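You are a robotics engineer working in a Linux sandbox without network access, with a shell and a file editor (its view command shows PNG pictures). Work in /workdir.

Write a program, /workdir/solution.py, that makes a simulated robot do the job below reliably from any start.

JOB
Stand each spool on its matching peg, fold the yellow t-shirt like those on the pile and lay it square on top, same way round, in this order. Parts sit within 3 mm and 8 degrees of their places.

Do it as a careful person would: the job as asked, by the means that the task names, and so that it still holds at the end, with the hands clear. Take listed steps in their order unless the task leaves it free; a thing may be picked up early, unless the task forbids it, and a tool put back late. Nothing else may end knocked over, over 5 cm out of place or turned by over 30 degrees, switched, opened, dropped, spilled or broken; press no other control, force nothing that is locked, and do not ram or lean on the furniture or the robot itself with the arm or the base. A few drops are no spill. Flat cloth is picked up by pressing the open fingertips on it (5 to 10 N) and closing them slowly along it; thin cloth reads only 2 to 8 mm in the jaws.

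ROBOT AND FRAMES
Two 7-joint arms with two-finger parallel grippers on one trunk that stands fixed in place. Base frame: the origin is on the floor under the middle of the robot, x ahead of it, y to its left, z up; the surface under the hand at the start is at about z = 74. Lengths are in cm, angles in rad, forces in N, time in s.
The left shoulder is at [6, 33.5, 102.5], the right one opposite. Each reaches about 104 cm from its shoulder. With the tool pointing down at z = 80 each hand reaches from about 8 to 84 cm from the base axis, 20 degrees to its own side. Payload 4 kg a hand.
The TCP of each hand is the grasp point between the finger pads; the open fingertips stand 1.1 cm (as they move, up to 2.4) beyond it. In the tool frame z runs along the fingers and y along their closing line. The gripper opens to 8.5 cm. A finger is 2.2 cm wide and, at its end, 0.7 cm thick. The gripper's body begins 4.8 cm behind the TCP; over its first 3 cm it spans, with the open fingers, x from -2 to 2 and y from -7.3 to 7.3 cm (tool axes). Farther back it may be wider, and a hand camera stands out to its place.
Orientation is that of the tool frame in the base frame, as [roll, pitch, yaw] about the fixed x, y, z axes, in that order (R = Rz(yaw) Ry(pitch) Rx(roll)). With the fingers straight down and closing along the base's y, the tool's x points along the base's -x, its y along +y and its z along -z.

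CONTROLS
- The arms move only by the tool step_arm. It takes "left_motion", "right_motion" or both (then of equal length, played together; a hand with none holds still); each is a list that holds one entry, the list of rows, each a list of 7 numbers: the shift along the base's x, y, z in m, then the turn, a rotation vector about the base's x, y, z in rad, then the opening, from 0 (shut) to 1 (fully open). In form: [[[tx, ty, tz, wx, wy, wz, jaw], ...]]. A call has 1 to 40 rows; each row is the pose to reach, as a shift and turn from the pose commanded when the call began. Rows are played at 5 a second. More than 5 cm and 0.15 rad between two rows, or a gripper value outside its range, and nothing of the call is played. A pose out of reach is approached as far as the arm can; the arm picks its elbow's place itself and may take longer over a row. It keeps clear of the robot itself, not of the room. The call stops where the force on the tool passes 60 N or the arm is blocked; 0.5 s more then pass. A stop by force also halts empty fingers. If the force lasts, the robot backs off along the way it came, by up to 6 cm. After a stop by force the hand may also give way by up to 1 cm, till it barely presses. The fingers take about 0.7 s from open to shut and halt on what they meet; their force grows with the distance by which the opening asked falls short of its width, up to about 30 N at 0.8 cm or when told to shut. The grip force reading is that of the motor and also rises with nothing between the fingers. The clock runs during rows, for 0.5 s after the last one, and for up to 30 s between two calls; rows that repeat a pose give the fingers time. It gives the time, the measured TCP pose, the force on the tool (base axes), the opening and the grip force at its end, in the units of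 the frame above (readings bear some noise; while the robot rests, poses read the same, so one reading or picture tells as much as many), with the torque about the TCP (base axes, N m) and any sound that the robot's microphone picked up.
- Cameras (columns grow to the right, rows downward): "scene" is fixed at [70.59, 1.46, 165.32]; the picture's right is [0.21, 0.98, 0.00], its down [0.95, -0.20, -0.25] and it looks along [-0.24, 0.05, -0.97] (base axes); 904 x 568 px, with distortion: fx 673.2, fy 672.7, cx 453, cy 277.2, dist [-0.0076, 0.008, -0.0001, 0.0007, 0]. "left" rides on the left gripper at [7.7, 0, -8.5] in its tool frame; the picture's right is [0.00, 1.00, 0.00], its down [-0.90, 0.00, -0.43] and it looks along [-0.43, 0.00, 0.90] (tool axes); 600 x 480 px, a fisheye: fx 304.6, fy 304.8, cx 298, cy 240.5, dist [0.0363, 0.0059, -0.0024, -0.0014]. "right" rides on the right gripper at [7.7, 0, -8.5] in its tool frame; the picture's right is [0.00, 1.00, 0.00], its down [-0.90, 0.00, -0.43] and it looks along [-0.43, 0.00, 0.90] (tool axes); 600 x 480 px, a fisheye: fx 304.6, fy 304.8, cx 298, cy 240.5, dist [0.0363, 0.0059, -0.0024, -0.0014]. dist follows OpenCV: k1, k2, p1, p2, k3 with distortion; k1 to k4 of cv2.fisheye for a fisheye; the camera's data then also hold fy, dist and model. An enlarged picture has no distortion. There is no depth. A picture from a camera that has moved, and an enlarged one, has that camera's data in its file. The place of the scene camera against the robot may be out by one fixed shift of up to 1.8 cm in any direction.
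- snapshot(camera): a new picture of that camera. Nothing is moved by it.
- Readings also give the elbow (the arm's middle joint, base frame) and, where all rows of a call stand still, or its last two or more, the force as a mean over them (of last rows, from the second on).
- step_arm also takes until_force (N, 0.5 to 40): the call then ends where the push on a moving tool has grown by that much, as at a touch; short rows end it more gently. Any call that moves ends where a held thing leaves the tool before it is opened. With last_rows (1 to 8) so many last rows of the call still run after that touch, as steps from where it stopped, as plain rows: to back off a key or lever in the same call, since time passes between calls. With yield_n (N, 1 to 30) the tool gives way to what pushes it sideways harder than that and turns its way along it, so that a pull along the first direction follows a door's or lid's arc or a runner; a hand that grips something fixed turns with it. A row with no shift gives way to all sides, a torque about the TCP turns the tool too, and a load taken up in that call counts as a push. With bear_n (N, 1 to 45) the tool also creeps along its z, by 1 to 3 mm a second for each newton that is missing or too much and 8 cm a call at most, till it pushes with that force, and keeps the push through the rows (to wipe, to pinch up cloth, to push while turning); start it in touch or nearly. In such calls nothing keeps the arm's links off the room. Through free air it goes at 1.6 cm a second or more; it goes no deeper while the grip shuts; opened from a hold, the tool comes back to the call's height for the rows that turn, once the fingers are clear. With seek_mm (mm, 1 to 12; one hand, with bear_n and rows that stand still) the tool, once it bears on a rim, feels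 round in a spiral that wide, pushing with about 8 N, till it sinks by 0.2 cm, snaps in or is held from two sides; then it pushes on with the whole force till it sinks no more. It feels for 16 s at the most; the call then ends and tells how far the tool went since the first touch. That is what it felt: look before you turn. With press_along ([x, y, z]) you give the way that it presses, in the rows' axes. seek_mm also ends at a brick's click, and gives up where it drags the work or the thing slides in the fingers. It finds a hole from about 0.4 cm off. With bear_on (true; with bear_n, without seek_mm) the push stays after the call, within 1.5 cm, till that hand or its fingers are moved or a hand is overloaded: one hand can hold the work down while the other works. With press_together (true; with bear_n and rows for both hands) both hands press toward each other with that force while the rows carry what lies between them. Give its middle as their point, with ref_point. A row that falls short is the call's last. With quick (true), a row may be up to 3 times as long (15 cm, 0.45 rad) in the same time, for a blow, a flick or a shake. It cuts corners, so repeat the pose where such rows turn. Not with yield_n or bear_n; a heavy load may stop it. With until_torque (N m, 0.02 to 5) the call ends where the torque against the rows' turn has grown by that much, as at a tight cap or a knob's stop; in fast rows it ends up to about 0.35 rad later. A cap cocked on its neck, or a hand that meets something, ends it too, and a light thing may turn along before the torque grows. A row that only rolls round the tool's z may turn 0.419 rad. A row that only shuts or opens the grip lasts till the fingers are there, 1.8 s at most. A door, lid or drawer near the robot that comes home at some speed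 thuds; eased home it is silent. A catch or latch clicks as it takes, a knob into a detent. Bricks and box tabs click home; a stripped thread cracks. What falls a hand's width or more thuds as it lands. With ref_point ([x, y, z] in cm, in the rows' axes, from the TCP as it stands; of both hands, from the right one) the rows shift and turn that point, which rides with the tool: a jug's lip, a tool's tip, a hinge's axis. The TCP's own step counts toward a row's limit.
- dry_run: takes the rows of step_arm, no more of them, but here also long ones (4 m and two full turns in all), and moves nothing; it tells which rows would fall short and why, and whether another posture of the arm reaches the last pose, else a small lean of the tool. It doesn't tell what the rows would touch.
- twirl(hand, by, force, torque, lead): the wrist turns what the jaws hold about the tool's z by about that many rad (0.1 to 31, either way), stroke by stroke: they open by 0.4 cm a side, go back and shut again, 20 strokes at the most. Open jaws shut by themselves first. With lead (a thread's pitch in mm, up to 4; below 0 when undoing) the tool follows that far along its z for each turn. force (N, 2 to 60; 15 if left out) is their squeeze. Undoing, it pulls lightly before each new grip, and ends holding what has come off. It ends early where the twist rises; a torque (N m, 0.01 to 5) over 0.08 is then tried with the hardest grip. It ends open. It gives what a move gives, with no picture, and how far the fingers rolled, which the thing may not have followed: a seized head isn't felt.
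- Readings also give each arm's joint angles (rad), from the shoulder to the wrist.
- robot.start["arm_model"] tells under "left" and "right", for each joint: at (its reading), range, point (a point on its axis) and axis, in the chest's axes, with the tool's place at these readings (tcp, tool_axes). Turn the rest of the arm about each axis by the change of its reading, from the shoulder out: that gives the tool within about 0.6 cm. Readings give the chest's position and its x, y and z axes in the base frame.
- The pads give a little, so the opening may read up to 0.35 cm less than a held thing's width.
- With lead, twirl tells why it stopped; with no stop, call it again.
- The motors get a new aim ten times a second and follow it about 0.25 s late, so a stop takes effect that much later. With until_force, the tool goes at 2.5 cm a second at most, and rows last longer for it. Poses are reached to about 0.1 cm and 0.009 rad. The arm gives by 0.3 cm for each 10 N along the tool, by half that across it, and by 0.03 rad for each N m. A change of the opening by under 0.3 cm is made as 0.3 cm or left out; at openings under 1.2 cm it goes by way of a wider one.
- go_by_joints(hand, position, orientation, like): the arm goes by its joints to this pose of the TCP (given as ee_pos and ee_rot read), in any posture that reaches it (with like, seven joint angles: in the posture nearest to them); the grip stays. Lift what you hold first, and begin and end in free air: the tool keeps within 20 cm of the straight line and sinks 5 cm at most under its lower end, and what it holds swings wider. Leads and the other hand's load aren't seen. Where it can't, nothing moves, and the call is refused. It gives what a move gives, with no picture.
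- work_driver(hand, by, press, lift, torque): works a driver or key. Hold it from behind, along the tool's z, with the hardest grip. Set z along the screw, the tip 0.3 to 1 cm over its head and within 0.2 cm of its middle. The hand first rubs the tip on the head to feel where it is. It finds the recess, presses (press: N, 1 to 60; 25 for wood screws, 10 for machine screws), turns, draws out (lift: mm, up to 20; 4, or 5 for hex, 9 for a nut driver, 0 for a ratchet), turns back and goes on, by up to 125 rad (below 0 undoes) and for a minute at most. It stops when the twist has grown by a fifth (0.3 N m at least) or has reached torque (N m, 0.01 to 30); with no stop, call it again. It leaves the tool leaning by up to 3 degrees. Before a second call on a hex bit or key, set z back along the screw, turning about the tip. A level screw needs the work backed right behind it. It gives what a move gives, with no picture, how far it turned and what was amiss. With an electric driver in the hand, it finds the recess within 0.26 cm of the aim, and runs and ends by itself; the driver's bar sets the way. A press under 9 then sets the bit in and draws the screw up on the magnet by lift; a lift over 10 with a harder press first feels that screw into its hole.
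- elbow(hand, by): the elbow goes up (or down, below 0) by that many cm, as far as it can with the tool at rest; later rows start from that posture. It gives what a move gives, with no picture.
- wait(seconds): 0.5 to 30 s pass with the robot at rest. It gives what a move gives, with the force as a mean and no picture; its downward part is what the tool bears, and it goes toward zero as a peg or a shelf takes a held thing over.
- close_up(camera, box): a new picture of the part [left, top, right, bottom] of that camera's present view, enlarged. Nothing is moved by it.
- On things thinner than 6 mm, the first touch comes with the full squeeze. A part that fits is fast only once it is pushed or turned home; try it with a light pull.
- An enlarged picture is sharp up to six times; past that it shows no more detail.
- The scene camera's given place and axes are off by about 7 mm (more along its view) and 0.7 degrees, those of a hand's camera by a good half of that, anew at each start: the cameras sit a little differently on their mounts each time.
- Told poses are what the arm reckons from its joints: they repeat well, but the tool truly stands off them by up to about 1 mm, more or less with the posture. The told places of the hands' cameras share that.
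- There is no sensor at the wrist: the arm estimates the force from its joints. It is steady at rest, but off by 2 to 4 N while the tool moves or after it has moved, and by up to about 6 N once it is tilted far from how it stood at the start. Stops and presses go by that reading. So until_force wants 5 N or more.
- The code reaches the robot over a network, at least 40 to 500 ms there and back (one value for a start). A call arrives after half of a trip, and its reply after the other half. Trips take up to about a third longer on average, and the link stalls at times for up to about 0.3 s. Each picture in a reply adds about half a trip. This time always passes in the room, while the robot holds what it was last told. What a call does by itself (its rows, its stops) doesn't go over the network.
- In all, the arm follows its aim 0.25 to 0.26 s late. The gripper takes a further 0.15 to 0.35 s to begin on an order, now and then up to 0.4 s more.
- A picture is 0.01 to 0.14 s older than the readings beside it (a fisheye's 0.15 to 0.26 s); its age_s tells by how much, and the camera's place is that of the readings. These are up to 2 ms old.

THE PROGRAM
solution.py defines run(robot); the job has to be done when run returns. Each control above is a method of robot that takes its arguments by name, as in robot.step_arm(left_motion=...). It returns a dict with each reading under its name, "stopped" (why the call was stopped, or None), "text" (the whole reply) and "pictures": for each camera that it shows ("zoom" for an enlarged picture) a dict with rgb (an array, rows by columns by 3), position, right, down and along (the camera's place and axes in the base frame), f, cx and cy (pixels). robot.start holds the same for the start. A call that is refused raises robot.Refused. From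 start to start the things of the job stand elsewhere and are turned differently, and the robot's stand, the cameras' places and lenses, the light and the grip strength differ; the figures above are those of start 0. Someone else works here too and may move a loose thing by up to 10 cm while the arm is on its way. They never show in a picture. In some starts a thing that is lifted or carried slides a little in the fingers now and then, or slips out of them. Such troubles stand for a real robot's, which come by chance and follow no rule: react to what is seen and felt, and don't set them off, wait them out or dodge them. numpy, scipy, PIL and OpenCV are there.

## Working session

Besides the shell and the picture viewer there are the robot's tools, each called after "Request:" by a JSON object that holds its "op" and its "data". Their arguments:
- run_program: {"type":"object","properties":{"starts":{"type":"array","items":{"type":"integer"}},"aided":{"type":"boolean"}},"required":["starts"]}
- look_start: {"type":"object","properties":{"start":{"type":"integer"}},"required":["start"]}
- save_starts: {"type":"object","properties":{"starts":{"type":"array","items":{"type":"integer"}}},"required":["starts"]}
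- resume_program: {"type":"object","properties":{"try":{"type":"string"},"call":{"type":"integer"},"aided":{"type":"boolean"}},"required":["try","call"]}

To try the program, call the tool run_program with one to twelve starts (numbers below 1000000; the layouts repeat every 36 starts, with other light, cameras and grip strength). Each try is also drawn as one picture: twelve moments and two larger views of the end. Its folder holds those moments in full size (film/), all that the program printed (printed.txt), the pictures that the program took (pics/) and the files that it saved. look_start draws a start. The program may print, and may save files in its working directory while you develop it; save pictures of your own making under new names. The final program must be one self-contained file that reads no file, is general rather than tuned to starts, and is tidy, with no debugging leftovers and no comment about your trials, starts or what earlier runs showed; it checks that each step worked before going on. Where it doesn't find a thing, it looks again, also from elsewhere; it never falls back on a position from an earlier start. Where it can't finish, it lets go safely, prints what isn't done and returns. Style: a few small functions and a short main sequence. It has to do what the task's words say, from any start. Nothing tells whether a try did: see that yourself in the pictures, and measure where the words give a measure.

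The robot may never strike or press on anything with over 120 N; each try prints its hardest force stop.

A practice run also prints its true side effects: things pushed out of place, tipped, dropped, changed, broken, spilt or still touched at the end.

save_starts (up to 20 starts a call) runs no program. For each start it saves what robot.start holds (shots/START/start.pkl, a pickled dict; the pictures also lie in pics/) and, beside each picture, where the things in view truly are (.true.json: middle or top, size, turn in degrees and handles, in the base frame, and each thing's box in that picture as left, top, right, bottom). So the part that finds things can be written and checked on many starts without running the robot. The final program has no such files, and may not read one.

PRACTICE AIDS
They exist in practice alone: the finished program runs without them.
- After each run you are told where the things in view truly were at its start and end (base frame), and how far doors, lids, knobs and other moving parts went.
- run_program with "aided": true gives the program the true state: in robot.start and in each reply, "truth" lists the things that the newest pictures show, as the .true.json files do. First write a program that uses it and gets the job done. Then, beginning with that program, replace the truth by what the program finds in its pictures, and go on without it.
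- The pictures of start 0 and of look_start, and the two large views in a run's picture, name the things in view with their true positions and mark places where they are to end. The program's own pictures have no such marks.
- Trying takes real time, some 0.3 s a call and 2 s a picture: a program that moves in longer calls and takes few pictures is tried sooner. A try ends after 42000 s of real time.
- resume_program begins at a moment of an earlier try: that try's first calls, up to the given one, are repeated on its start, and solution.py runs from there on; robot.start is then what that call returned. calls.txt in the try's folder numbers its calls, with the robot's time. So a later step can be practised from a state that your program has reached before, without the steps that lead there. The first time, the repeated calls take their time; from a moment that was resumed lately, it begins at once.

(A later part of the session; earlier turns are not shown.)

```bash
cd /workdir; cat src/d_cloth_vision.py src/e_cloth.py src/f_main.py
```

```text
# ---------------------------------------------------------------- finding the shirts

YELLOW = (28, 60), (0.48, 1.0)
GREEN = (70, 160), (0.16, 0.8)
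PILE_TOP = TABLE + 4.1
FOLD = 9.3              # from the shirt's middle line to a side fold
FOLDED_LENGTH = 19.6

# Half of the open shirt's edge: along it from its middle toward the collar, and across.
HALF_SHIRT = np.array([(-20, 0), (-20, 15), (3.5, 15), (2.3, 18.5), (10.6, 23.3), (17.3, 9), (19.7, 5), (18.5, 0)])


class Place(namedtuple("Place", "centre angle")):
    """Where a shirt lies; the angle is the way that its collar points."""

    def at(self, along, across=0.0):
        return self.centre + along * heading(self.angle) + across * heading(self.angle + np.pi / 2)

    def within(self, spots):
        return (spots - self.centre) @ heading(self.angle + np.array([0, np.pi / 2]))


def shirt_edge(left=np.inf, right=np.inf):
    """The shirt's edge with its sides folded in so far from its middle line."""
    return np.vstack([np.minimum(HALF_SHIRT, (np.inf, left)), np.minimum(HALF_SHIRT, (np.inf, right))[-2:0:-1] * (1, -1)])


def box_edge(length, width):
    return np.array([(-1, -1), (-1, 1), (1, 1), (1, -1)]) * (length / 2, width / 2)


PACKET = box_edge(FOLDED_LENGTH - 0.6, 17.3)


def find_outline(view, near, z, colour):
    """The spots round the largest patch of a colour near a place, or None."""
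    spots = grid(near, 50, 5)
    mask = cv2.morphologyEx(tinted(view.colours(spots, z), *colour).astype(np.uint8), cv2.MORPH_OPEN, np.ones((3, 3)))
    count, labels = cv2.connectedComponents(mask)
    areas = np.bincount(labels[np.linalg.norm(spots - near, axis=-1) < 24], minlength=count + 1)[1:] / 25
    if areas.max() < 130:
        return None
    contours, _ = cv2.findContours(np.uint8(labels == areas.argmax() + 1), cv2.RETR_EXTERNAL, cv2.CHAIN_APPROX_NONE)
    columns, rows = max(contours, key=len)[::2, 0].T
    return spots[rows, columns]


def middle_of(corners):
    moments = cv2.moments(np.float32(corners))
    return np.array([moments["m10"], moments["m01"]]) / moments["m00"]


def fit_edge(outline, edge, angles):
    """The place at which an edge best covers an outline, and how far they still differ."""
    def errors(fit):
        return off_edge(Place(fit[:2], fit[2]).within(outline), edge)

    starts = [[*Place(middle_of(outline), angle).at(*-middle_of(edge)), angle] for angle in angles]
    best = min((least_squares(errors, start, loss="soft_l1", f_scale=0.5, x_scale=[1, 1, 0.05]) for start in starts),
               key=lambda fit: fit.cost)
    return Place(best.x[:2], best.x[2]), np.percentile(errors(best.x), 99)


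def sight_cloth(arms, near, z, colour, height):
    """A view of a shirt and its outline; looks again from elsewhere while it doesn't show."""
    for shift in ((-12, 0), (-18, 14), (-14, -16), (0, 0)):
        view = arms.look("right", slanted("right", pose(near + shift, height, -np.pi), 0.3))
        outline = find_outline(view, near + shift + (12, 0), z, colour)
        if outline is not None:
            return view, outline
    raise Failure("a shirt can't be found")


def see_folded(arms, near, z, colour, edge):
    """The place of a folded shirt; its print lies off the middle, opposite the collar."""
    view, outline = sight_cloth(arms, near, z, colour, z + 22)
    middle = middle_of(outline)
    spots = grid(middle, 8, 5)
    white = ring_mean(view.colours(spots, z)[..., 2], 0, 1.8, 5) * (np.linalg.norm(spots - middle, axis=-1) < 6)
    place, misfit = fit_edge(outline, edge, [bearing(middle - peaks(white, spots, 0, 20)[0])])
    DEBUG("folded", place.centre, np.degrees(place.angle), "misfit", misfit, "print", place.within(peaks(white, spots, 0, 20)[0]), "extent", place.within(outline).min(0), place.within(outline).max(0)); truths(place)
    return place


def see_pile(arms, near):
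    for _ in range(2):
        pile = see_folded(arms, near, PILE_TOP - 0.8, GREEN, box_edge(18.5, 17))
        if np.linalg.norm(pile.centre - near) < 6:
            break
        near = pile.centre
    return pile


def see_shirt(arms, expected):
    """How many folds the yellow shirt has, and its place."""
    _, outline = sight_cloth(arms, expected.centre, TABLE + 0.6, YELLOW, 106)
    edges = shirt_edge(), shirt_edge(FOLD), shirt_edge(FOLD, FOLD), PACKET
    fits = [fit_edge(outline, edge, [expected.angle]) for edge in edges]
    folds = int(np.argmin([misfit for _, misfit in fits]))
    DEBUG("shirt", folds, fits[folds][0].centre, np.degrees(fits[folds][0].angle), [m for _, m in fits], "extent", fits[folds][0].within(outline).min(0), fits[folds][0].within(outline).max(0)); truths(fits[folds][0])
    if fits[folds][1] > 5:
        raise Failure("the shirt lies crumpled")
    return folds, fits[folds][0]


# ---------------------------------------------------------------- folding

PINCH = TABLE - 0.17    # where open fingertips press on flat cloth hard enough to gather it
CLEAR = 86.0


def holds_cloth(arms, hands):
    return all(0.15 < arms.width(hand) < 1.3 for hand in hands)


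def draw_back(arms):
    """Takes the hands up and apart, the one that reaches farther first, and the left one out of the way."""
    for hand in sorted(HANDS, key=lambda hand: -arms.aim[hand][0]):
        here = arms.aim[hand]
        arms.go({hand: [slanted(hand, moved(here, by, z=z)) for by, z in (((0, 0), 83), ((-3, 14 * SIDE[hand]), 90))]})
    arms.travel({"left": parked("left")}, 92)


def press(arms, poses):
    if not arms.travel({hand: moved(p, up=5) for hand, p in poses.items()}, CLEAR):
        raise Failure("the hands can't get to the shirt")
    arms.go({hand: [moved(p, up=1.5), moved(p, up=0.6), p, p] for hand, p in poses.items()}, step=3, pressing=True)


def pinch(arms, grips, inward):
    """Presses open fingertips on cloth and closes them; the finger on the inward side stands still."""
    press(arms, grips)
    paths = {}
    for hand, p in grips.items():
        shares = [*np.linspace(0, 1 - 1.2 / p[WIDTH], 9)[1:], 1, 1]
        paths[hand] = [moved(p, inward * share * (p[WIDTH] - 0.4) / 2, 0.15 * share, width=(1 - share) * p[WIDTH])
                       for share in shares]
    arms.play(paths, pressing=True)
    DEBUG("pinch", [arms.width(h) for h in grips], [arms.push(h) for h in grips], [arms.aim[h][LEAN] for h in grips])
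    return holds_cloth(arms, grips)


def release(arms, hands, onward, width):
    """Opens the jaws and strokes them off the cloth."""
    arms.play({hand: [moved(arms.aim[hand], width=width)] for hand in hands})
    arms.go({hand: [slanted(hand, moved(arms.aim[hand], share * onward, up)) for share, up in ((1, 0), (1.1, 5))]
             for hand in hands}, step=1.5)


def swing(arms, ways):
    """Carries pinched cloth through poses; if a hand loses it early on, lays it back. Tells which way it went."""
    if arms.go(ways, step=3) and holds_cloth(arms, ways):
        return 1
    passed = int(np.argmin([np.linalg.norm(p[:3] - arms.aim["right"][:3]) for p in ways["right"]]))
    way = 1 if passed > len(ways["right"]) / 2 else -1
    DEBUG("SWING LOST", passed, [arms.width(h) for h in ways], arms.reading["stopped"])
    arms.go({hand: poses[passed::way] for hand, poses in ways.items()}, step=3)
    return way


def fold_side(arms, shirt, side, deeper):
    """Pinches the hem and the sleeve of one side and swings them over the fold line."""
    inward, width = -side * heading(shirt.angle + np.pi / 2), 4.4
    grips, ways = {}, {}
    for hand, along, across, lean, rest in (("left", -17, 11.9, 0.4 + 0.1 * side, 1.3),
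                                            ("right", 10.3, 19.6, 0.3, 1.65 - 0.25 * side)):
        radius, arc = across + 0.2 - FOLD, np.linspace(0, np.pi, 13)
        slack = 1 - 0.1 * np.abs(np.sin(2 * arc))
        spots = [across + width / 2, *(FOLD + radius * slack * np.cos(arc)), FOLD - radius - 5]
        heights = [PINCH - deeper, *(TABLE + 0.4 + (rest - 0.4) * arc / np.pi + (radius - 0.3) * slack * np.sin(arc)), 80]
        poses = [pose(shirt.at(along, side * spot), z, shirt.angle + np.pi * SIDE[hand], 0, 0.04 * side, 0)
                 for spot, z in zip(spots, heights)]
        lean = least_angle(hand, poses + [moved(poses[0], up=5)], "lean", lean, 0.85)
        poses = [touching(moved(p, lean=lean)) for p in poses]
        grips[hand], ways[hand] = moved(poses[0], width=width), poses[2:-1]
    if pinch(arms, grips, inward):
        release(arms, HANDS, 5 * swing(arms, ways) * inward, 2)
    else:
        release(arms, HANDS, -2 * inward, width)
    draw_back(arms)


def steer_shirt(arms, shirt, goal, thickness):
    """Presses on both halves of the shirt, slides it to a goal and turns it there."""
    def on(centre, angle):
        return {hand: touching(slanted(hand, pose(Place(centre, angle).at(along), z, angle + yaw, width=0), 0.35))
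                for hand, along, z, yaw in (("left", -10.5, TABLE + 0.1, 1.5 * np.pi),
                                            ("right", 10.5, TABLE + thickness, -0.5 * np.pi))}

    press(arms, on(*shirt))
    way = [on(centre, shirt.angle) for centre in np.linspace(shirt.centre, goal.centre, 4)[1:]]
    beyond = goal.angle + 0.035 * (goal.angle - shirt.angle)    # turning back straightens the trailing ends
    angles = np.linspace(shirt.angle, beyond, 2 + int(abs(beyond - shirt.angle) / 0.11))[1:]
    way += [on(goal.centre, angle) for angle in (*angles, beyond, goal.angle)]
    arms.go({hand: [poses[hand] for poses in way] for hand in HANDS}, step=2.5, pressing=True)
    reached = Place((arms.aim["left"][:2] + arms.aim["right"][:2]) / 2, arms.aim["right"][YAW] + np.pi / 2)
    DEBUG("steered", reached.centre, np.degrees(reached.angle), [arms.push(h) for h in HANDS])
    draw_back(arms)
    return reached


def fold_collar(arms, shirt, deeper):
    """Pinches the shoulders, draws the shirt toward the robot and lays them over onto the hem."""
    crease = Place(shirt.at(19.1), shirt.angle + np.pi)
    onward, radius = heading(crease.angle), 14.5

    def holds(hand, along, across, z, tilt=0.0, width=0.0):
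        side = SIDE[hand]
        return pose(crease.at(along, side * across), z, crease.angle + 1.5 * np.pi * side, -0.35, tilt * side, width)

    arc = np.linspace(0.35, np.pi, 19)
    slack = (1 - 0.08 * np.minimum(1, (arc - 0.35) / 0.5) - 0.1 * np.sin(arc) ** 4
             - 0.06 * np.abs(np.sin(2 * arc)) * (arc > np.pi / 2))
    spots = [1.9, *(-radius * slack * np.cos(arc))]
    heights = [TABLE + 2, *(TABLE + 0.8 + radius * slack * np.sin(arc) + 2 * np.maximum(0, 2 * arc / np.pi - 1))]
    grips = {hand: touching(holds(hand, 2.8, 7.0, PINCH - deeper, 0.08, 6)) for hand in HANDS}
    ways = {hand: [slanted(hand, holds(hand, spot, 7.25, z)) for spot, z in zip(spots, heights)] for hand in HANDS}
    way = swing(arms, ways) if pinch(arms, grips, onward) else -1
    release(arms, HANDS, 6 * way * onward, 2.5)
    draw_back(arms)
    return Place(crease.at(FOLDED_LENGTH / 2), crease.angle) if way > 0 else shirt


def fold_shirt(arms, near, room):
    """Folds the sides in, turns the shirt round and folds it in half; room is how far left it may reach."""
    folds, shirt = see_shirt(arms, Place(near, 0.0))
    folds, shirt = see_shirt(arms, shirt)
    middle = np.array([shirt.centre[0], min(room - 23.5, -5)])
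    tries = [0, 0, 0]
    for _ in range(12):
        if folds == 1 and shirt.centre[1] < middle[1] - 3 and shirt.centre[1] < -17.5:
            shirt = steer_shirt(arms, shirt, Place(middle, 0.0), 0.25)
        elif folds == 2 and abs(shirt.angle + np.pi) > 0.2:
            shirt = steer_shirt(arms, shirt, Place(middle, -np.pi), 0.45)
        elif folds == 2:
            shirt = fold_collar(arms, shirt, 0.08 * tries[2])
            tries[2] += 1
        else:
            fold_side(arms, shirt, (1, -1)[folds], 0.08 * tries[folds])
            tries[folds] += 1
        folds, shirt = see_shirt(arms, shirt)
        if folds == 3:
            return shirt
        if max(tries) > 3:
            break
    raise Failure("the shirt isn't folded")


# ---------------------------------------------------------------- laying the shirt on the pile

GAP = 8.5               # room for the hand between the pile and the shirt that waits beyond its collar
SCOOP_TILT = 0.55


def off_by(place, goal):
    """How far the corners of a folded shirt are from where they belong."""
    return np.linalg.norm(place.centre - goal.centre) + 10 * abs(nearest(place.angle - goal.angle, 0))


def slide_packet(arms, places, z):
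    """Presses the open right hand on the folded shirt and slides it from the first place through the others."""
    twist = easy_yaw("right", places[-1].centre) - places[-1].angle
    poses = [pose(place.at(-2.5), z, place.angle + twist) for place in places]
    lean = least_angle("right", poses + [moved(poses[-1], up=5)], "lean", 0.45, 0.85)
    poses = [touching(moved(p, up=1.25 * (1 - np.cos(lean)), lean=lean)) for p in poses]
    press(arms, {"right": poses[0]})
    arms.go({"right": poses[1:]}, step=3, pressing=True)
    DEBUG("slid", lean, arms.push("right"))
    arms.go({"right": [moved(arms.aim["right"], up=6)]})


def stage_packet(arms, packet, pile):
    """Slides the folded shirt round the pile until it lies in line with it, beyond its collar."""
    for _ in range(5):
        goal = Place(pile.at(FOLDED_LENGTH + GAP), pile.angle)
        if off_by(packet, goal) < 2:
            return packet, pile
        detour = [Place(pile.at(FOLDED_LENGTH + 3, 20), pile.angle)] if goal.within(packet.centre)[1] > 20 else []
        slide_packet(arms, [packet, *detour, goal], TABLE - 0.2)
        pile = see_pile(arms, pile.centre)
        packet = see_folded(arms, goal.centre, TABLE + 2, YELLOW, PACKET)
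    raise Failure("the folded shirt can't be brought to the pile")


def scoop(arms, packet):
    """Slips one finger under the folded edge and closes the other on top."""
    edge = Place(packet.at(-FOLDED_LENGTH / 2), packet.angle)
    hand = pose(edge.at(2.9), TABLE + 1, packet.angle - np.pi / 2, 0, SCOOP_TILT)
    outward = -0.35 * np.cos(bearing(hand[:2] - SHOULDER["right"][:2]) - hand[YAW])
    hand = slanted("right", moved(hand, lean=least_angle("right", [hand], "lean", 0, outward)))
    sin, cos = np.sin(hand[TILT]), np.cos(hand[TILT])

    def lower_finger(along, z, width):
        back = 5.615 - np.sqrt(5.715 ** 2 - (width / 2 - 0.5) ** 2)     # open fingers are shorter
        spot, z = edge.at(along + width / 2 * cos + back * sin), z + width / 2 * sin - back * cos
        return touching(pose(spot, z, *hand[YAW:WIDTH], width))

    arms.travel({"right": lower_finger(-0.8, TABLE + 1.5, 6)}, CLEAR)
    arms.go({"right": [lower_finger(-0.8, TABLE + 0.05, 6)] * 2}, step=0.8, pressing=True)
    closing = [lower_finger(3.7 * share - 0.8, TABLE + 0.05, 6 * (1 - share)) for share in np.linspace(0, 0.8, 9)[1:]]
    arms.play({"right": closing + [lower_finger(2.9, TABLE + 0.15, 0)] * 2}, pressing=True)
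    DEBUG("scoop", arms.width("right"), arms.push("right"), hand[LEAN], hand[TILT])
    return holds_cloth(arms, ["right"])


def draw_onto(arms, pile):
    """Draws the held shirt up over the pile's collar and lays its folded edge on that of the pile."""
    way = [(19.5, 5, SCOOP_TILT), (15.7, 9, SCOOP_TILT), (9.5, 12.5, SCOOP_TILT), (3, 14, SCOOP_TILT),
           (-1.2, 14.5, SCOOP_TILT), (-4.6, 11, SCOOP_TILT), (-6.5, 7.5, 0.5), (-6.8, 5.2, 0.5)]
    poses = [pose(pile.at(along), TABLE + up, pile.angle - np.pi / 2, 0, tilt, 0) for along, up, tilt in way]
    arms.go({"right": [slanted("right", p) for p in poses]}, step=2.3)
    DEBUG("drawn", arms.width("right"), arms.push("right"))


def withdraw(arms, back):
    here = moved(arms.aim["right"], up=0.5, width=2.5)
    arms.play({"right": [here]})
    away = [moved(here, 4 * back, 0.3), moved(here, 4.5 * back, 6, tilt=0.3)]
    arms.go({"right": [slanted("right", p) for p in away]}, step=2)


def stack_shirt(arms, packet, pile):
    for _ in range(3):
        packet, pile = stage_packet(arms, packet, pile)
        if scoop(arms, packet):
            draw_onto(arms, pile)
            withdraw(arms, -heading(pile.angle))
            break
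        withdraw(arms, np.zeros(2))
        packet = see_folded(arms, packet.centre, TABLE + 2, YELLOW, PACKET)
    packet = see_folded(arms, pile.centre, PILE_TOP + 2, YELLOW, PACKET)
    DEBUG("FINAL", pile.within(packet.centre), np.degrees(packet.angle - pile.angle))
    if off_by(packet, pile) > 2.5:
        raise Failure("the shirt isn't square on the pile")


# ---------------------------------------------------------------- the job

SHIRT_AREA = np.array([68.0, -20.0])


def clear_hands(arms):
    """Lets go of anything held where it is, and parks both arms."""
    for hand in HANDS:
        arms.play({hand: [moved(arms.aim[hand], width=max(arms.aim[hand][WIDTH], 4.6))]})
        arms.travel({hand: parked(hand)}, 92)


def do_job(arms):
    for hand in HANDS:
        arms.home(hand)
    calibrate(arms, "right", SPOOL_AREA - (4, 12))
    arms.travel({"right": parked("right")}, 92)
    pegs = stand_spools(arms, calibrate(arms, "left", SPOOL_AREA))
    DEBUG("SPOOLS DONE", arms.reading["clock"], arms.mount["left"] * 100, arms.mount["right"] * 100)
    arms.travel({"left": parked("left")}, 92)
    packet = fold_shirt(arms, SHIRT_AREA, pegs[:, 1].min() - 2.6)
    packet = see_folded(arms, packet.centre, TABLE + 2, YELLOW, PACKET)
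    stack_shirt(arms, packet, see_pile(arms, SHIRT_AREA - (4, 36)))


def run(robot):
    arms = Arms(robot)
    try:
        do_job(arms)
        print("Done: the spools are on their pegs and the folded shirt is on the pile.")
    except (Failure, robot.Refused) as reason:
        print(f"Not finished: {reason}.")
    clear_hands(arms)
```

```bash
cd /workdir; cat src/z_debug.py; echo ------; cat dev/x.py; echo -----; cat dev/x_full.py; echo ----; cat dev/t12.py; echo ---; cat dev/log.sh; cat dev/sub.py; cat dev/fin.py; cat dev/strip.py; ls runs | tail -20
```

```text
import time as _time, builtins as _b
_LOG = open('log.txt', 'w')
_print = lambda *a, **k: _b.print(*a, file=_LOG, flush=True)
VERBOSE = False
_play = Arms.play
def _logged(self, paths, pressing=False, **options):
    t = _time.time()
    ok = _play(self, paths, pressing, **options)
    if options.get('until_force') and not VERBOSE: return ok
    if VERBOSE or not ok: _print("  [%5.1f] n%d %.0fs %s %s" % (self.reading["clock"], max(map(len, paths.values())), _time.time() - t, "" if ok else "NOT-ARRIVED", ""),
          *["| %s %s e%s F%.1f w%.2f g%.0f" % (h[0], np.round(p[-1], 2).tolist(), np.round(self.measured(h)[:3] - p[-1][:3], 2).tolist(), self.push(h), self.width(h), self.reading[h + "_grasp_force"]) for h, p in paths.items()], flush=True)
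    if not ok: _print("   TEXT", " | ".join(l for l in self.reading["text"].split("\n") if not l.startswith(("left", "right", "chest", "clock")))[:250])
    return ok
Arms.play = _logged
def truth(arms):
    return {t["name"]: t for t in arms.reading.get("truth", [])}
def shirt_truth(arms, c=None, turn=0.0):
    t = truth(arms).get("yellow t-shirt")
    if not t: return _print("shirt not in view")
    f = lambda p: np.round(p, 1).tolist()
    if c is not None:
        f = lambda p: np.round([(np.array(p[:2]) - c) @ heading(turn), (np.array(p[:2]) - c) @ heading(turn + np.pi / 2), p[2]], 1).tolist()
    _print("  SHIRT c", f(t["centre"]), "top", t["top_z"], "open", t["lies_open"], "neck", f(t["neck"]), "corners", [f(p) for p in t["own_corners"]], flush=True)
def pile_truth(arms):
    _print("  PILE", [(n.split()[1], t["centre"][:2], t.get("yaw_deg", t.get("turn"))) for n, t in truth(arms).items() if n.startswith("folded")], flush=True)

def DEBUG(*a):
    _print(*[np.round(x, 2).tolist() if isinstance(x, (float, np.ndarray, np.floating)) else [float(round(v, 2)) for v in x] if isinstance(x, list) and x and isinstance(x[0], (float, np.floating)) else x for x in a], flush=True)

THINGS, NOW = {}, {}
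def spy(robot):
    trace(robot)
    import json
    snapshot = robot.snapshot
    def wrapped(**k):
        r = snapshot(**k)
        NOW.clear(); NOW.update({t["name"]: t for t in r.get("truth", [])})
        for n, t in NOW.items(): THINGS.setdefault(n, t)
        json.dump(THINGS, open("things.json", "w"))
        return r
    robot.snapshot = wrapped

def truths(place):
    t = NOW.get("yellow t-shirt")
    if t:
        f = lambda p: np.round([*place.within(np.array(p[:2])), p[2] - 74], 1).tolist()
        _print("   T c", f(t["centre"]), "top", t["top_z"], "neck", f(t["neck"]), "corners", *[f(p) for p in t["own_corners"]], flush=True)

_TRACE = open('trace.txt', 'w')
def trace(robot):
    def wrap(name):
        call = getattr(robot, name)
        def wrapped(**k):
            r = call(**k)
            _b.print(name, r["clock"], *["%s tcp %s el %s q %s" % (h[0], np.round(r[h + "_ee_pos"]).astype(int).tolist(), np.round(r[h + "_elbow"]).astype(int).tolist(), np.round(r[h + "_joint angles"], 1).tolist()) for h in HANDS], file=_TRACE, flush=True)
            notes = [l for l in r["text"].split("\n") if any(w in l for w in ("leant", "out of reach", "itself", "blocked", "thud", "sound"))]
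            if notes: _print("   NOTE", r["clock"], name, " | ".join(notes)[:400])
            return r
        setattr(robot, name, wrapped)
    for name in ("step_arm", "elbow", "go_by_joints"): wrap(name)
------

def run(robot):
    spy(robot); arms = Arms(robot)
    rng = np.random.default_rng(int(abs(robot.start["left_ee_pos"][0]) * 100))
    for hand in HANDS: arms.home(hand)
    views = calibrate(arms, "left", SPOOL_AREA)
    pegs = find_pegs(views, 0); tints = [disc_tint(views, p) for p in pegs]; spools = find_spools(views)
    DEBUG("mount", arms.mount["left"] * 100)
    matched = match_spools(spools, tints)
    for k in rng.permutation(5)[:3]:
        yaw, lean = choose_grip(matched[k], pegs[k], spools, pegs)
        if pick_spool(arms, matched[k], yaw, lean) is not None:
            p = moved(arms.aim["left"], rng.normal(0, 2, 2), lean=lean + rng.uniform(.5, .8), yaw=yaw + rng.uniform(-1, 1))
            arms.go({"left": [p]})
        let_go(arms)
    views = survey(arms, "left", SPOOL_AREA)
    def show(): DEBUG("TRUTH", [(n[:3], t["centre"], t.get("yaw")) for n, t in NOW.items() if n.endswith("spool")])
    global right_spool
    _rs = right_spool
    def right_spool(*a): show(); _rs(*a)
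    try:
        stand_spools(arms, views); print("DONE")
    except Failure as e:
        print(e)
    clear_hands(arms)
-----

_run = run
def run(robot):
    spy(robot); _run(robot)
----
from dev.sv import *
for f in sorted(glob.glob("/workdir/src/[a-y]_*.py")): exec(open(f).read())
def DEBUG(*a): print(*a)
import time
V=[View(load(f),np.zeros(6)) for f in sorted(glob.glob("data/030_start131/*_left.png"))]
pegs=find_pegs(V[1:5],0); print(pegs); tints=[disc_tint(V[1:5],p) for p in pegs]
for k in range(5):
    t=time.time(); r=find_fallen(V[-4:],SPOOL_AREA,36,tints[k],pegs); print(k,r,time.time()-t)
    if r: print(fallen_grips(*r,pegs))
---
#!/bin/bash
cd /workdir; for r in data/$1_*; do echo == $r; grep -vE '^(match|pick|hole off|seat|steered|SPOOLS|slid)' $r/log.txt | sed -E 's/ extent.*//' | awk '/^shirt 0/&&!s{s=1;next}{print}' | cut -c1-${2:-150} | tr -d ',' ; echo "seats: $(grep -c ^seat $r/log.txt) picks: $(grep -c ^pick $r/log.txt)"; done
def sub(f,a,b):
    f='/workdir/src/'+f if '/' not in f else f
    s=open(f).read(); assert s.count(a)==1,(f,a,s.count(a)); open(f,'w').write(s.replace(a,b))
# fin.py pattern n : the last n right-hand pictures of each run, as top views round what they look at
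import sys,glob
from dev.sv import *
from dev.cam import topview
pat,n=sys.argv[1],[int(v) for v in sys.argv[2].split(",")]
rows=[]
for d in sorted(glob.glob("/workdir/data/"+pat)):
    F=sorted(glob.glob(d+"/*_right.png")); row=[]
    for k in n:
        p=load(F[-k]); c=p["position"]+p["along"]*(77-p["position"][2])/p["along"][2]; c[0]+=9
        im=topview(p,c[0]-19,c[0]+19,c[1]-19,c[1]+19,77 if k>1 else 80,s=10,grid=0)[:380,:380]
        im=cv2.resize(im,(380,380)); cv2.putText(im,d.split("_")[-1]+" "+F[-k][-13:-10],(5,15),0,.5,(0,0,255),1); row.append(im)
    rows.append(np.hstack(row))
per=max(1,4//len(n))
while len(rows)%per: rows.append(rows[0]*0)
cv2.imwrite("/workdir/dev/o.jpg",np.vstack([np.hstack(rows[i:i+per]) for i in range(0,len(rows),per)]))
import sys,glob
from dev.sv import *
from dev.cam import topview
pat,n=sys.argv[1],[int(v) for v in sys.argv[2].split(",")]
rows=[]
for d in sorted(glob.glob("/workdir/data/"+pat)):
    F=sorted(glob.glob(d+"/*_right.png"))
    for k in n:
        p=load(F[-k]); c=p["position"]+[10,0,0]
        im=topview(p,c[0]-23,c[0]+23,c[1]-13,c[1]+13,75,s=10,grid=0)
        im=cv2.resize(im,(260,460)); cv2.putText(im,d.split("_")[-1]+" "+F[-k][-13:-10],(5,15),0,.5,(0,0,255),1); rows.append(im)
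while len(rows)%6: rows.append(rows[0]*0)
cv2.imwrite("/workdir/dev/o.jpg",np.vstack([np.hstack(rows[i:i+6]) for i in range(0,len(rows),6)]))
025_start39
025_start9
026_start15
026_start18
026_start19
026_start21
026_start23
026_start24
027_start25
027_start27
028_start15
028_start23
028_start7
029_start23
030_start108
030_start117
030_start120
030_start131
030_start133
030_start141
```

Request:
{"op": "run_program", "data": {"starts": [3,11,22,30], "aided": true}}

```text
start 3: the program ran to its end; ended at 488 s after 227 calls; force stops 0; side effects: none; picture: runs/031_start3/film.png
truly, at the start (base frame, cm): red spool middle [48.7, 11.1, 76.0], turned 89.0 degrees; white spool middle [63.2, 12.6, 76.0], turned -136.0 degrees; blue spool middle [47.9, 25.4, 76.0], turned -175.0 degrees; orange spool middle [57.4, 13.7, 76.0], turned -24.0 degrees; green spool middle [73.1, 19.6, 76.0], turned -38.0 degrees; yellow t-shirt middle [67.5, -10.0, 74.2], its own corners (two of the hem, then the upper outer ends) [[47.0, -25.1, 74.2], [47.0, 5.1, 74.3], [77.6, 13.0, 74.3], [77.6, -33.0, 74.3]], the middle of its top edge [85.5, -10.0, 74.2], 100% lying open; spool holder middle [64.0, 29.5, 76.3], turned 0.0 degrees; folded green t-shirt middle [59.3, -45.4, 77.0], turned -105.0 degrees; folded blue t-shirt middle [59.7, -45.1, 75.0], turned -108.0 degrees
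truly, at the end (base frame, cm): red spool middle [54.9, 29.4, 77.6], turned -179.0 degrees; white spool middle [59.5, 29.5, 77.6], turned -109.0 degrees; blue spool middle [64.1, 29.5, 77.6], turned 107.0 degrees; orange spool middle [68.7, 29.5, 77.6], turned -1.0 degrees; green spool middle [73.3, 29.5, 77.6], turned -27.0 degrees; yellow t-shirt middle [67.5, -10.0, 74.2], its own corners (two of the hem, then the upper outer ends) [[47.0, -25.1, 74.2], [47.0, 5.1, 74.3], [77.6, 13.0, 74.3], [77.6, -33.0, 74.3]], the middle of its top edge [85.5, -10.0, 74.2], 100% lying open; spool holder middle [64.1, 29.5, 76.3], turned 0.0 degrees; folded green t-shirt middle [59.3, -45.4, 77.0], turned -105.0 degrees; folded blue t-shirt middle [59.7, -45.1, 75.0], turned -108.0 degrees
DONE

start 11: the program ran to its end; ended at 398 s after 211 calls; force stops 0; side effects: none; picture: runs/031_start11/film.png
truly, at the start (base frame, cm): red spool middle [59.6, 8.4, 76.0], turned -129.0 degrees; white spool middle [52.5, 11.4, 76.0], turned 85.0 degrees; blue spool middle [52.9, 32.5, 76.0], turned 166.0 degrees; orange spool middle [82.9, 4.6, 76.0], turned 10.0 degrees; green spool middle [67.4, 11.4, 76.0], turned -59.0 degrees; yellow t-shirt middle [67.5, -15.0, 74.2], its own corners (two of the hem, then the upper outer ends) [[47.0, -30.1, 74.2], [47.0, 0.1, 74.3], [77.6, 8.0, 74.3], [77.6, -38.0, 74.3]], the middle of its top edge [85.5, -15.0, 74.2], 100% lying open; spool holder middle [64.0, 24.5, 76.3], turned 0.0 degrees
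truly, at the end (base frame, cm): red spool middle [54.9, 24.6, 77.6], turned -106.0 degrees; white spool middle [59.3, 24.6, 77.6], turned 108.0 degrees; blue spool middle [63.9, 24.6, 77.6], turned 172.0 degrees; orange spool middle [68.5, 24.6, 77.6], turned -124.0 degrees; green spool middle [73.3, 24.6, 77.6], turned 162.0 degrees; yellow t-shirt middle [67.5, -15.0, 74.2], its own corners (two of the hem, then the upper outer ends) [[47.0, -30.1, 74.2], [47.0, 0.1, 74.3], [77.6, 7.8, 74.2], [77.6, -38.0, 74.3]], the middle of its top edge [85.5, -15.0, 74.2], 100% lying open; spool holder middle [64.0, 24.6, 76.3], turned 0.0 degrees; folded green t-shirt middle [67.3, -52.5, 77.0], turned -77.0 degrees; folded blue t-shirt middle [67.7, -51.6, 75.0], turned -80.0 degrees
DONE

start 22: the program ran to its end; ended at 430 s after 236 calls; force stops 0; side effects: none; picture: runs/031_start22/film.png
truly, at the start (base frame, cm): red spool middle [69.4, 14.3, 76.0], turned -85.0 degrees; white spool middle [57.1, 18.8, 76.0], turned -92.0 degrees; blue spool middle [60.9, 13.9, 76.0], turned 75.0 degrees; orange spool middle [50.5, 17.9, 76.0], turned -147.0 degrees; green spool middle [65.1, 19.5, 76.0], turned 75.0 degrees; yellow t-shirt middle [67.5, -10.0, 74.2], its own corners (two of the hem, then the upper outer ends) [[47.0, -25.0, 74.2], [47.0, 5.1, 74.3], [77.6, 13.1, 74.3], [77.6, -33.0, 74.3]], the middle of its top edge [85.5, -10.0, 74.2], 100% lying open; spool holder middle [64.0, 29.5, 76.3], turned 0.0 degrees; folded green t-shirt middle [58.6, -46.5, 77.0], turned -78.0 degrees; folded blue t-shirt middle [59.0, -45.5, 75.0], turned -80.0 degrees
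truly, at the end (base frame, cm): red spool middle [54.9, 29.4, 77.6], turned -69.0 degrees; white spool middle [59.4, 29.4, 77.6], turned -90.0 degrees; blue spool middle [64.1, 29.4, 77.6], turned 96.0 degrees; orange spool middle [68.6, 29.5, 77.6], turned -128.0 degrees; green spool middle [73.3, 29.4, 77.6], turned -40.0 degrees; yellow t-shirt middle [67.5, -10.0, 74.2], its own corners (two of the hem, then the upper outer ends) [[47.0, -25.0, 74.2], [47.0, 5.1, 74.3], [77.6, 13.1, 74.3], [77.6, -33.0, 74.3]], the middle of its top edge [85.5, -10.0, 74.2], 100% lying open; spool holder middle [64.0, 29.4, 76.3], turned 0.0 degrees; folded green t-shirt middle [58.6, -46.5, 77.0], turned -78.0 degrees; folded blue t-shirt middle [59.0, -45.5, 75.0], turned -80.0 degrees
DONE

start 30: the program ran to its end; ended at 426 s after 230 calls; force stops 0; side effects: none; picture: runs/031_start30/film.png
truly, at the start (base frame, cm): red spool middle [76.8, 7.4, 76.0], turned -28.0 degrees; white spool middle [54.2, 4.0, 76.0], turned -72.0 degrees; blue spool middle [66.3, 3.5, 76.0], turned 22.0 degrees; orange spool middle [50.9, 9.6, 76.0], turned -59.0 degrees; green spool middle [69.0, 12.1, 76.0], turned -106.0 degrees; yellow t-shirt middle [67.5, -20.0, 74.2], its own corners (two of the hem, then the upper outer ends) [[47.0, -35.0, 74.2], [47.0, -4.9, 74.3], [77.6, 3.1, 74.3], [77.6, -43.0, 74.3]], the middle of its top edge [85.5, -20.0, 74.2], 100% lying open; spool holder middle [64.0, 19.5, 76.3], turned 0.0 degrees
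truly, at the end (base frame, cm): red spool middle [55.2, 19.6, 77.6], turned 110.0 degrees; white spool middle [59.7, 19.7, 77.6], turned -39.0 degrees; blue spool middle [64.4, 19.9, 77.6], turned 99.0 degrees; orange spool middle [68.9, 20.0, 77.6], turned -27.0 degrees; green spool middle [73.6, 20.0, 77.6], turned -66.0 degrees; yellow t-shirt middle [67.5, -20.0, 74.2], its own corners (two of the hem, then the upper outer ends) [[47.0, -35.0, 74.2], [47.0, -4.9, 74.3], [77.6, 3.1, 74.3], [77.6, -43.0, 74.3]], the middle of its top edge [85.5, -20.0, 74.2], 100% lying open; spool holder middle [64.4, 19.8, 76.3], turned 1.0 degrees; folded green t-shirt middle [68.2, -56.9, 77.0], turned -113.0 degrees
DONE
```

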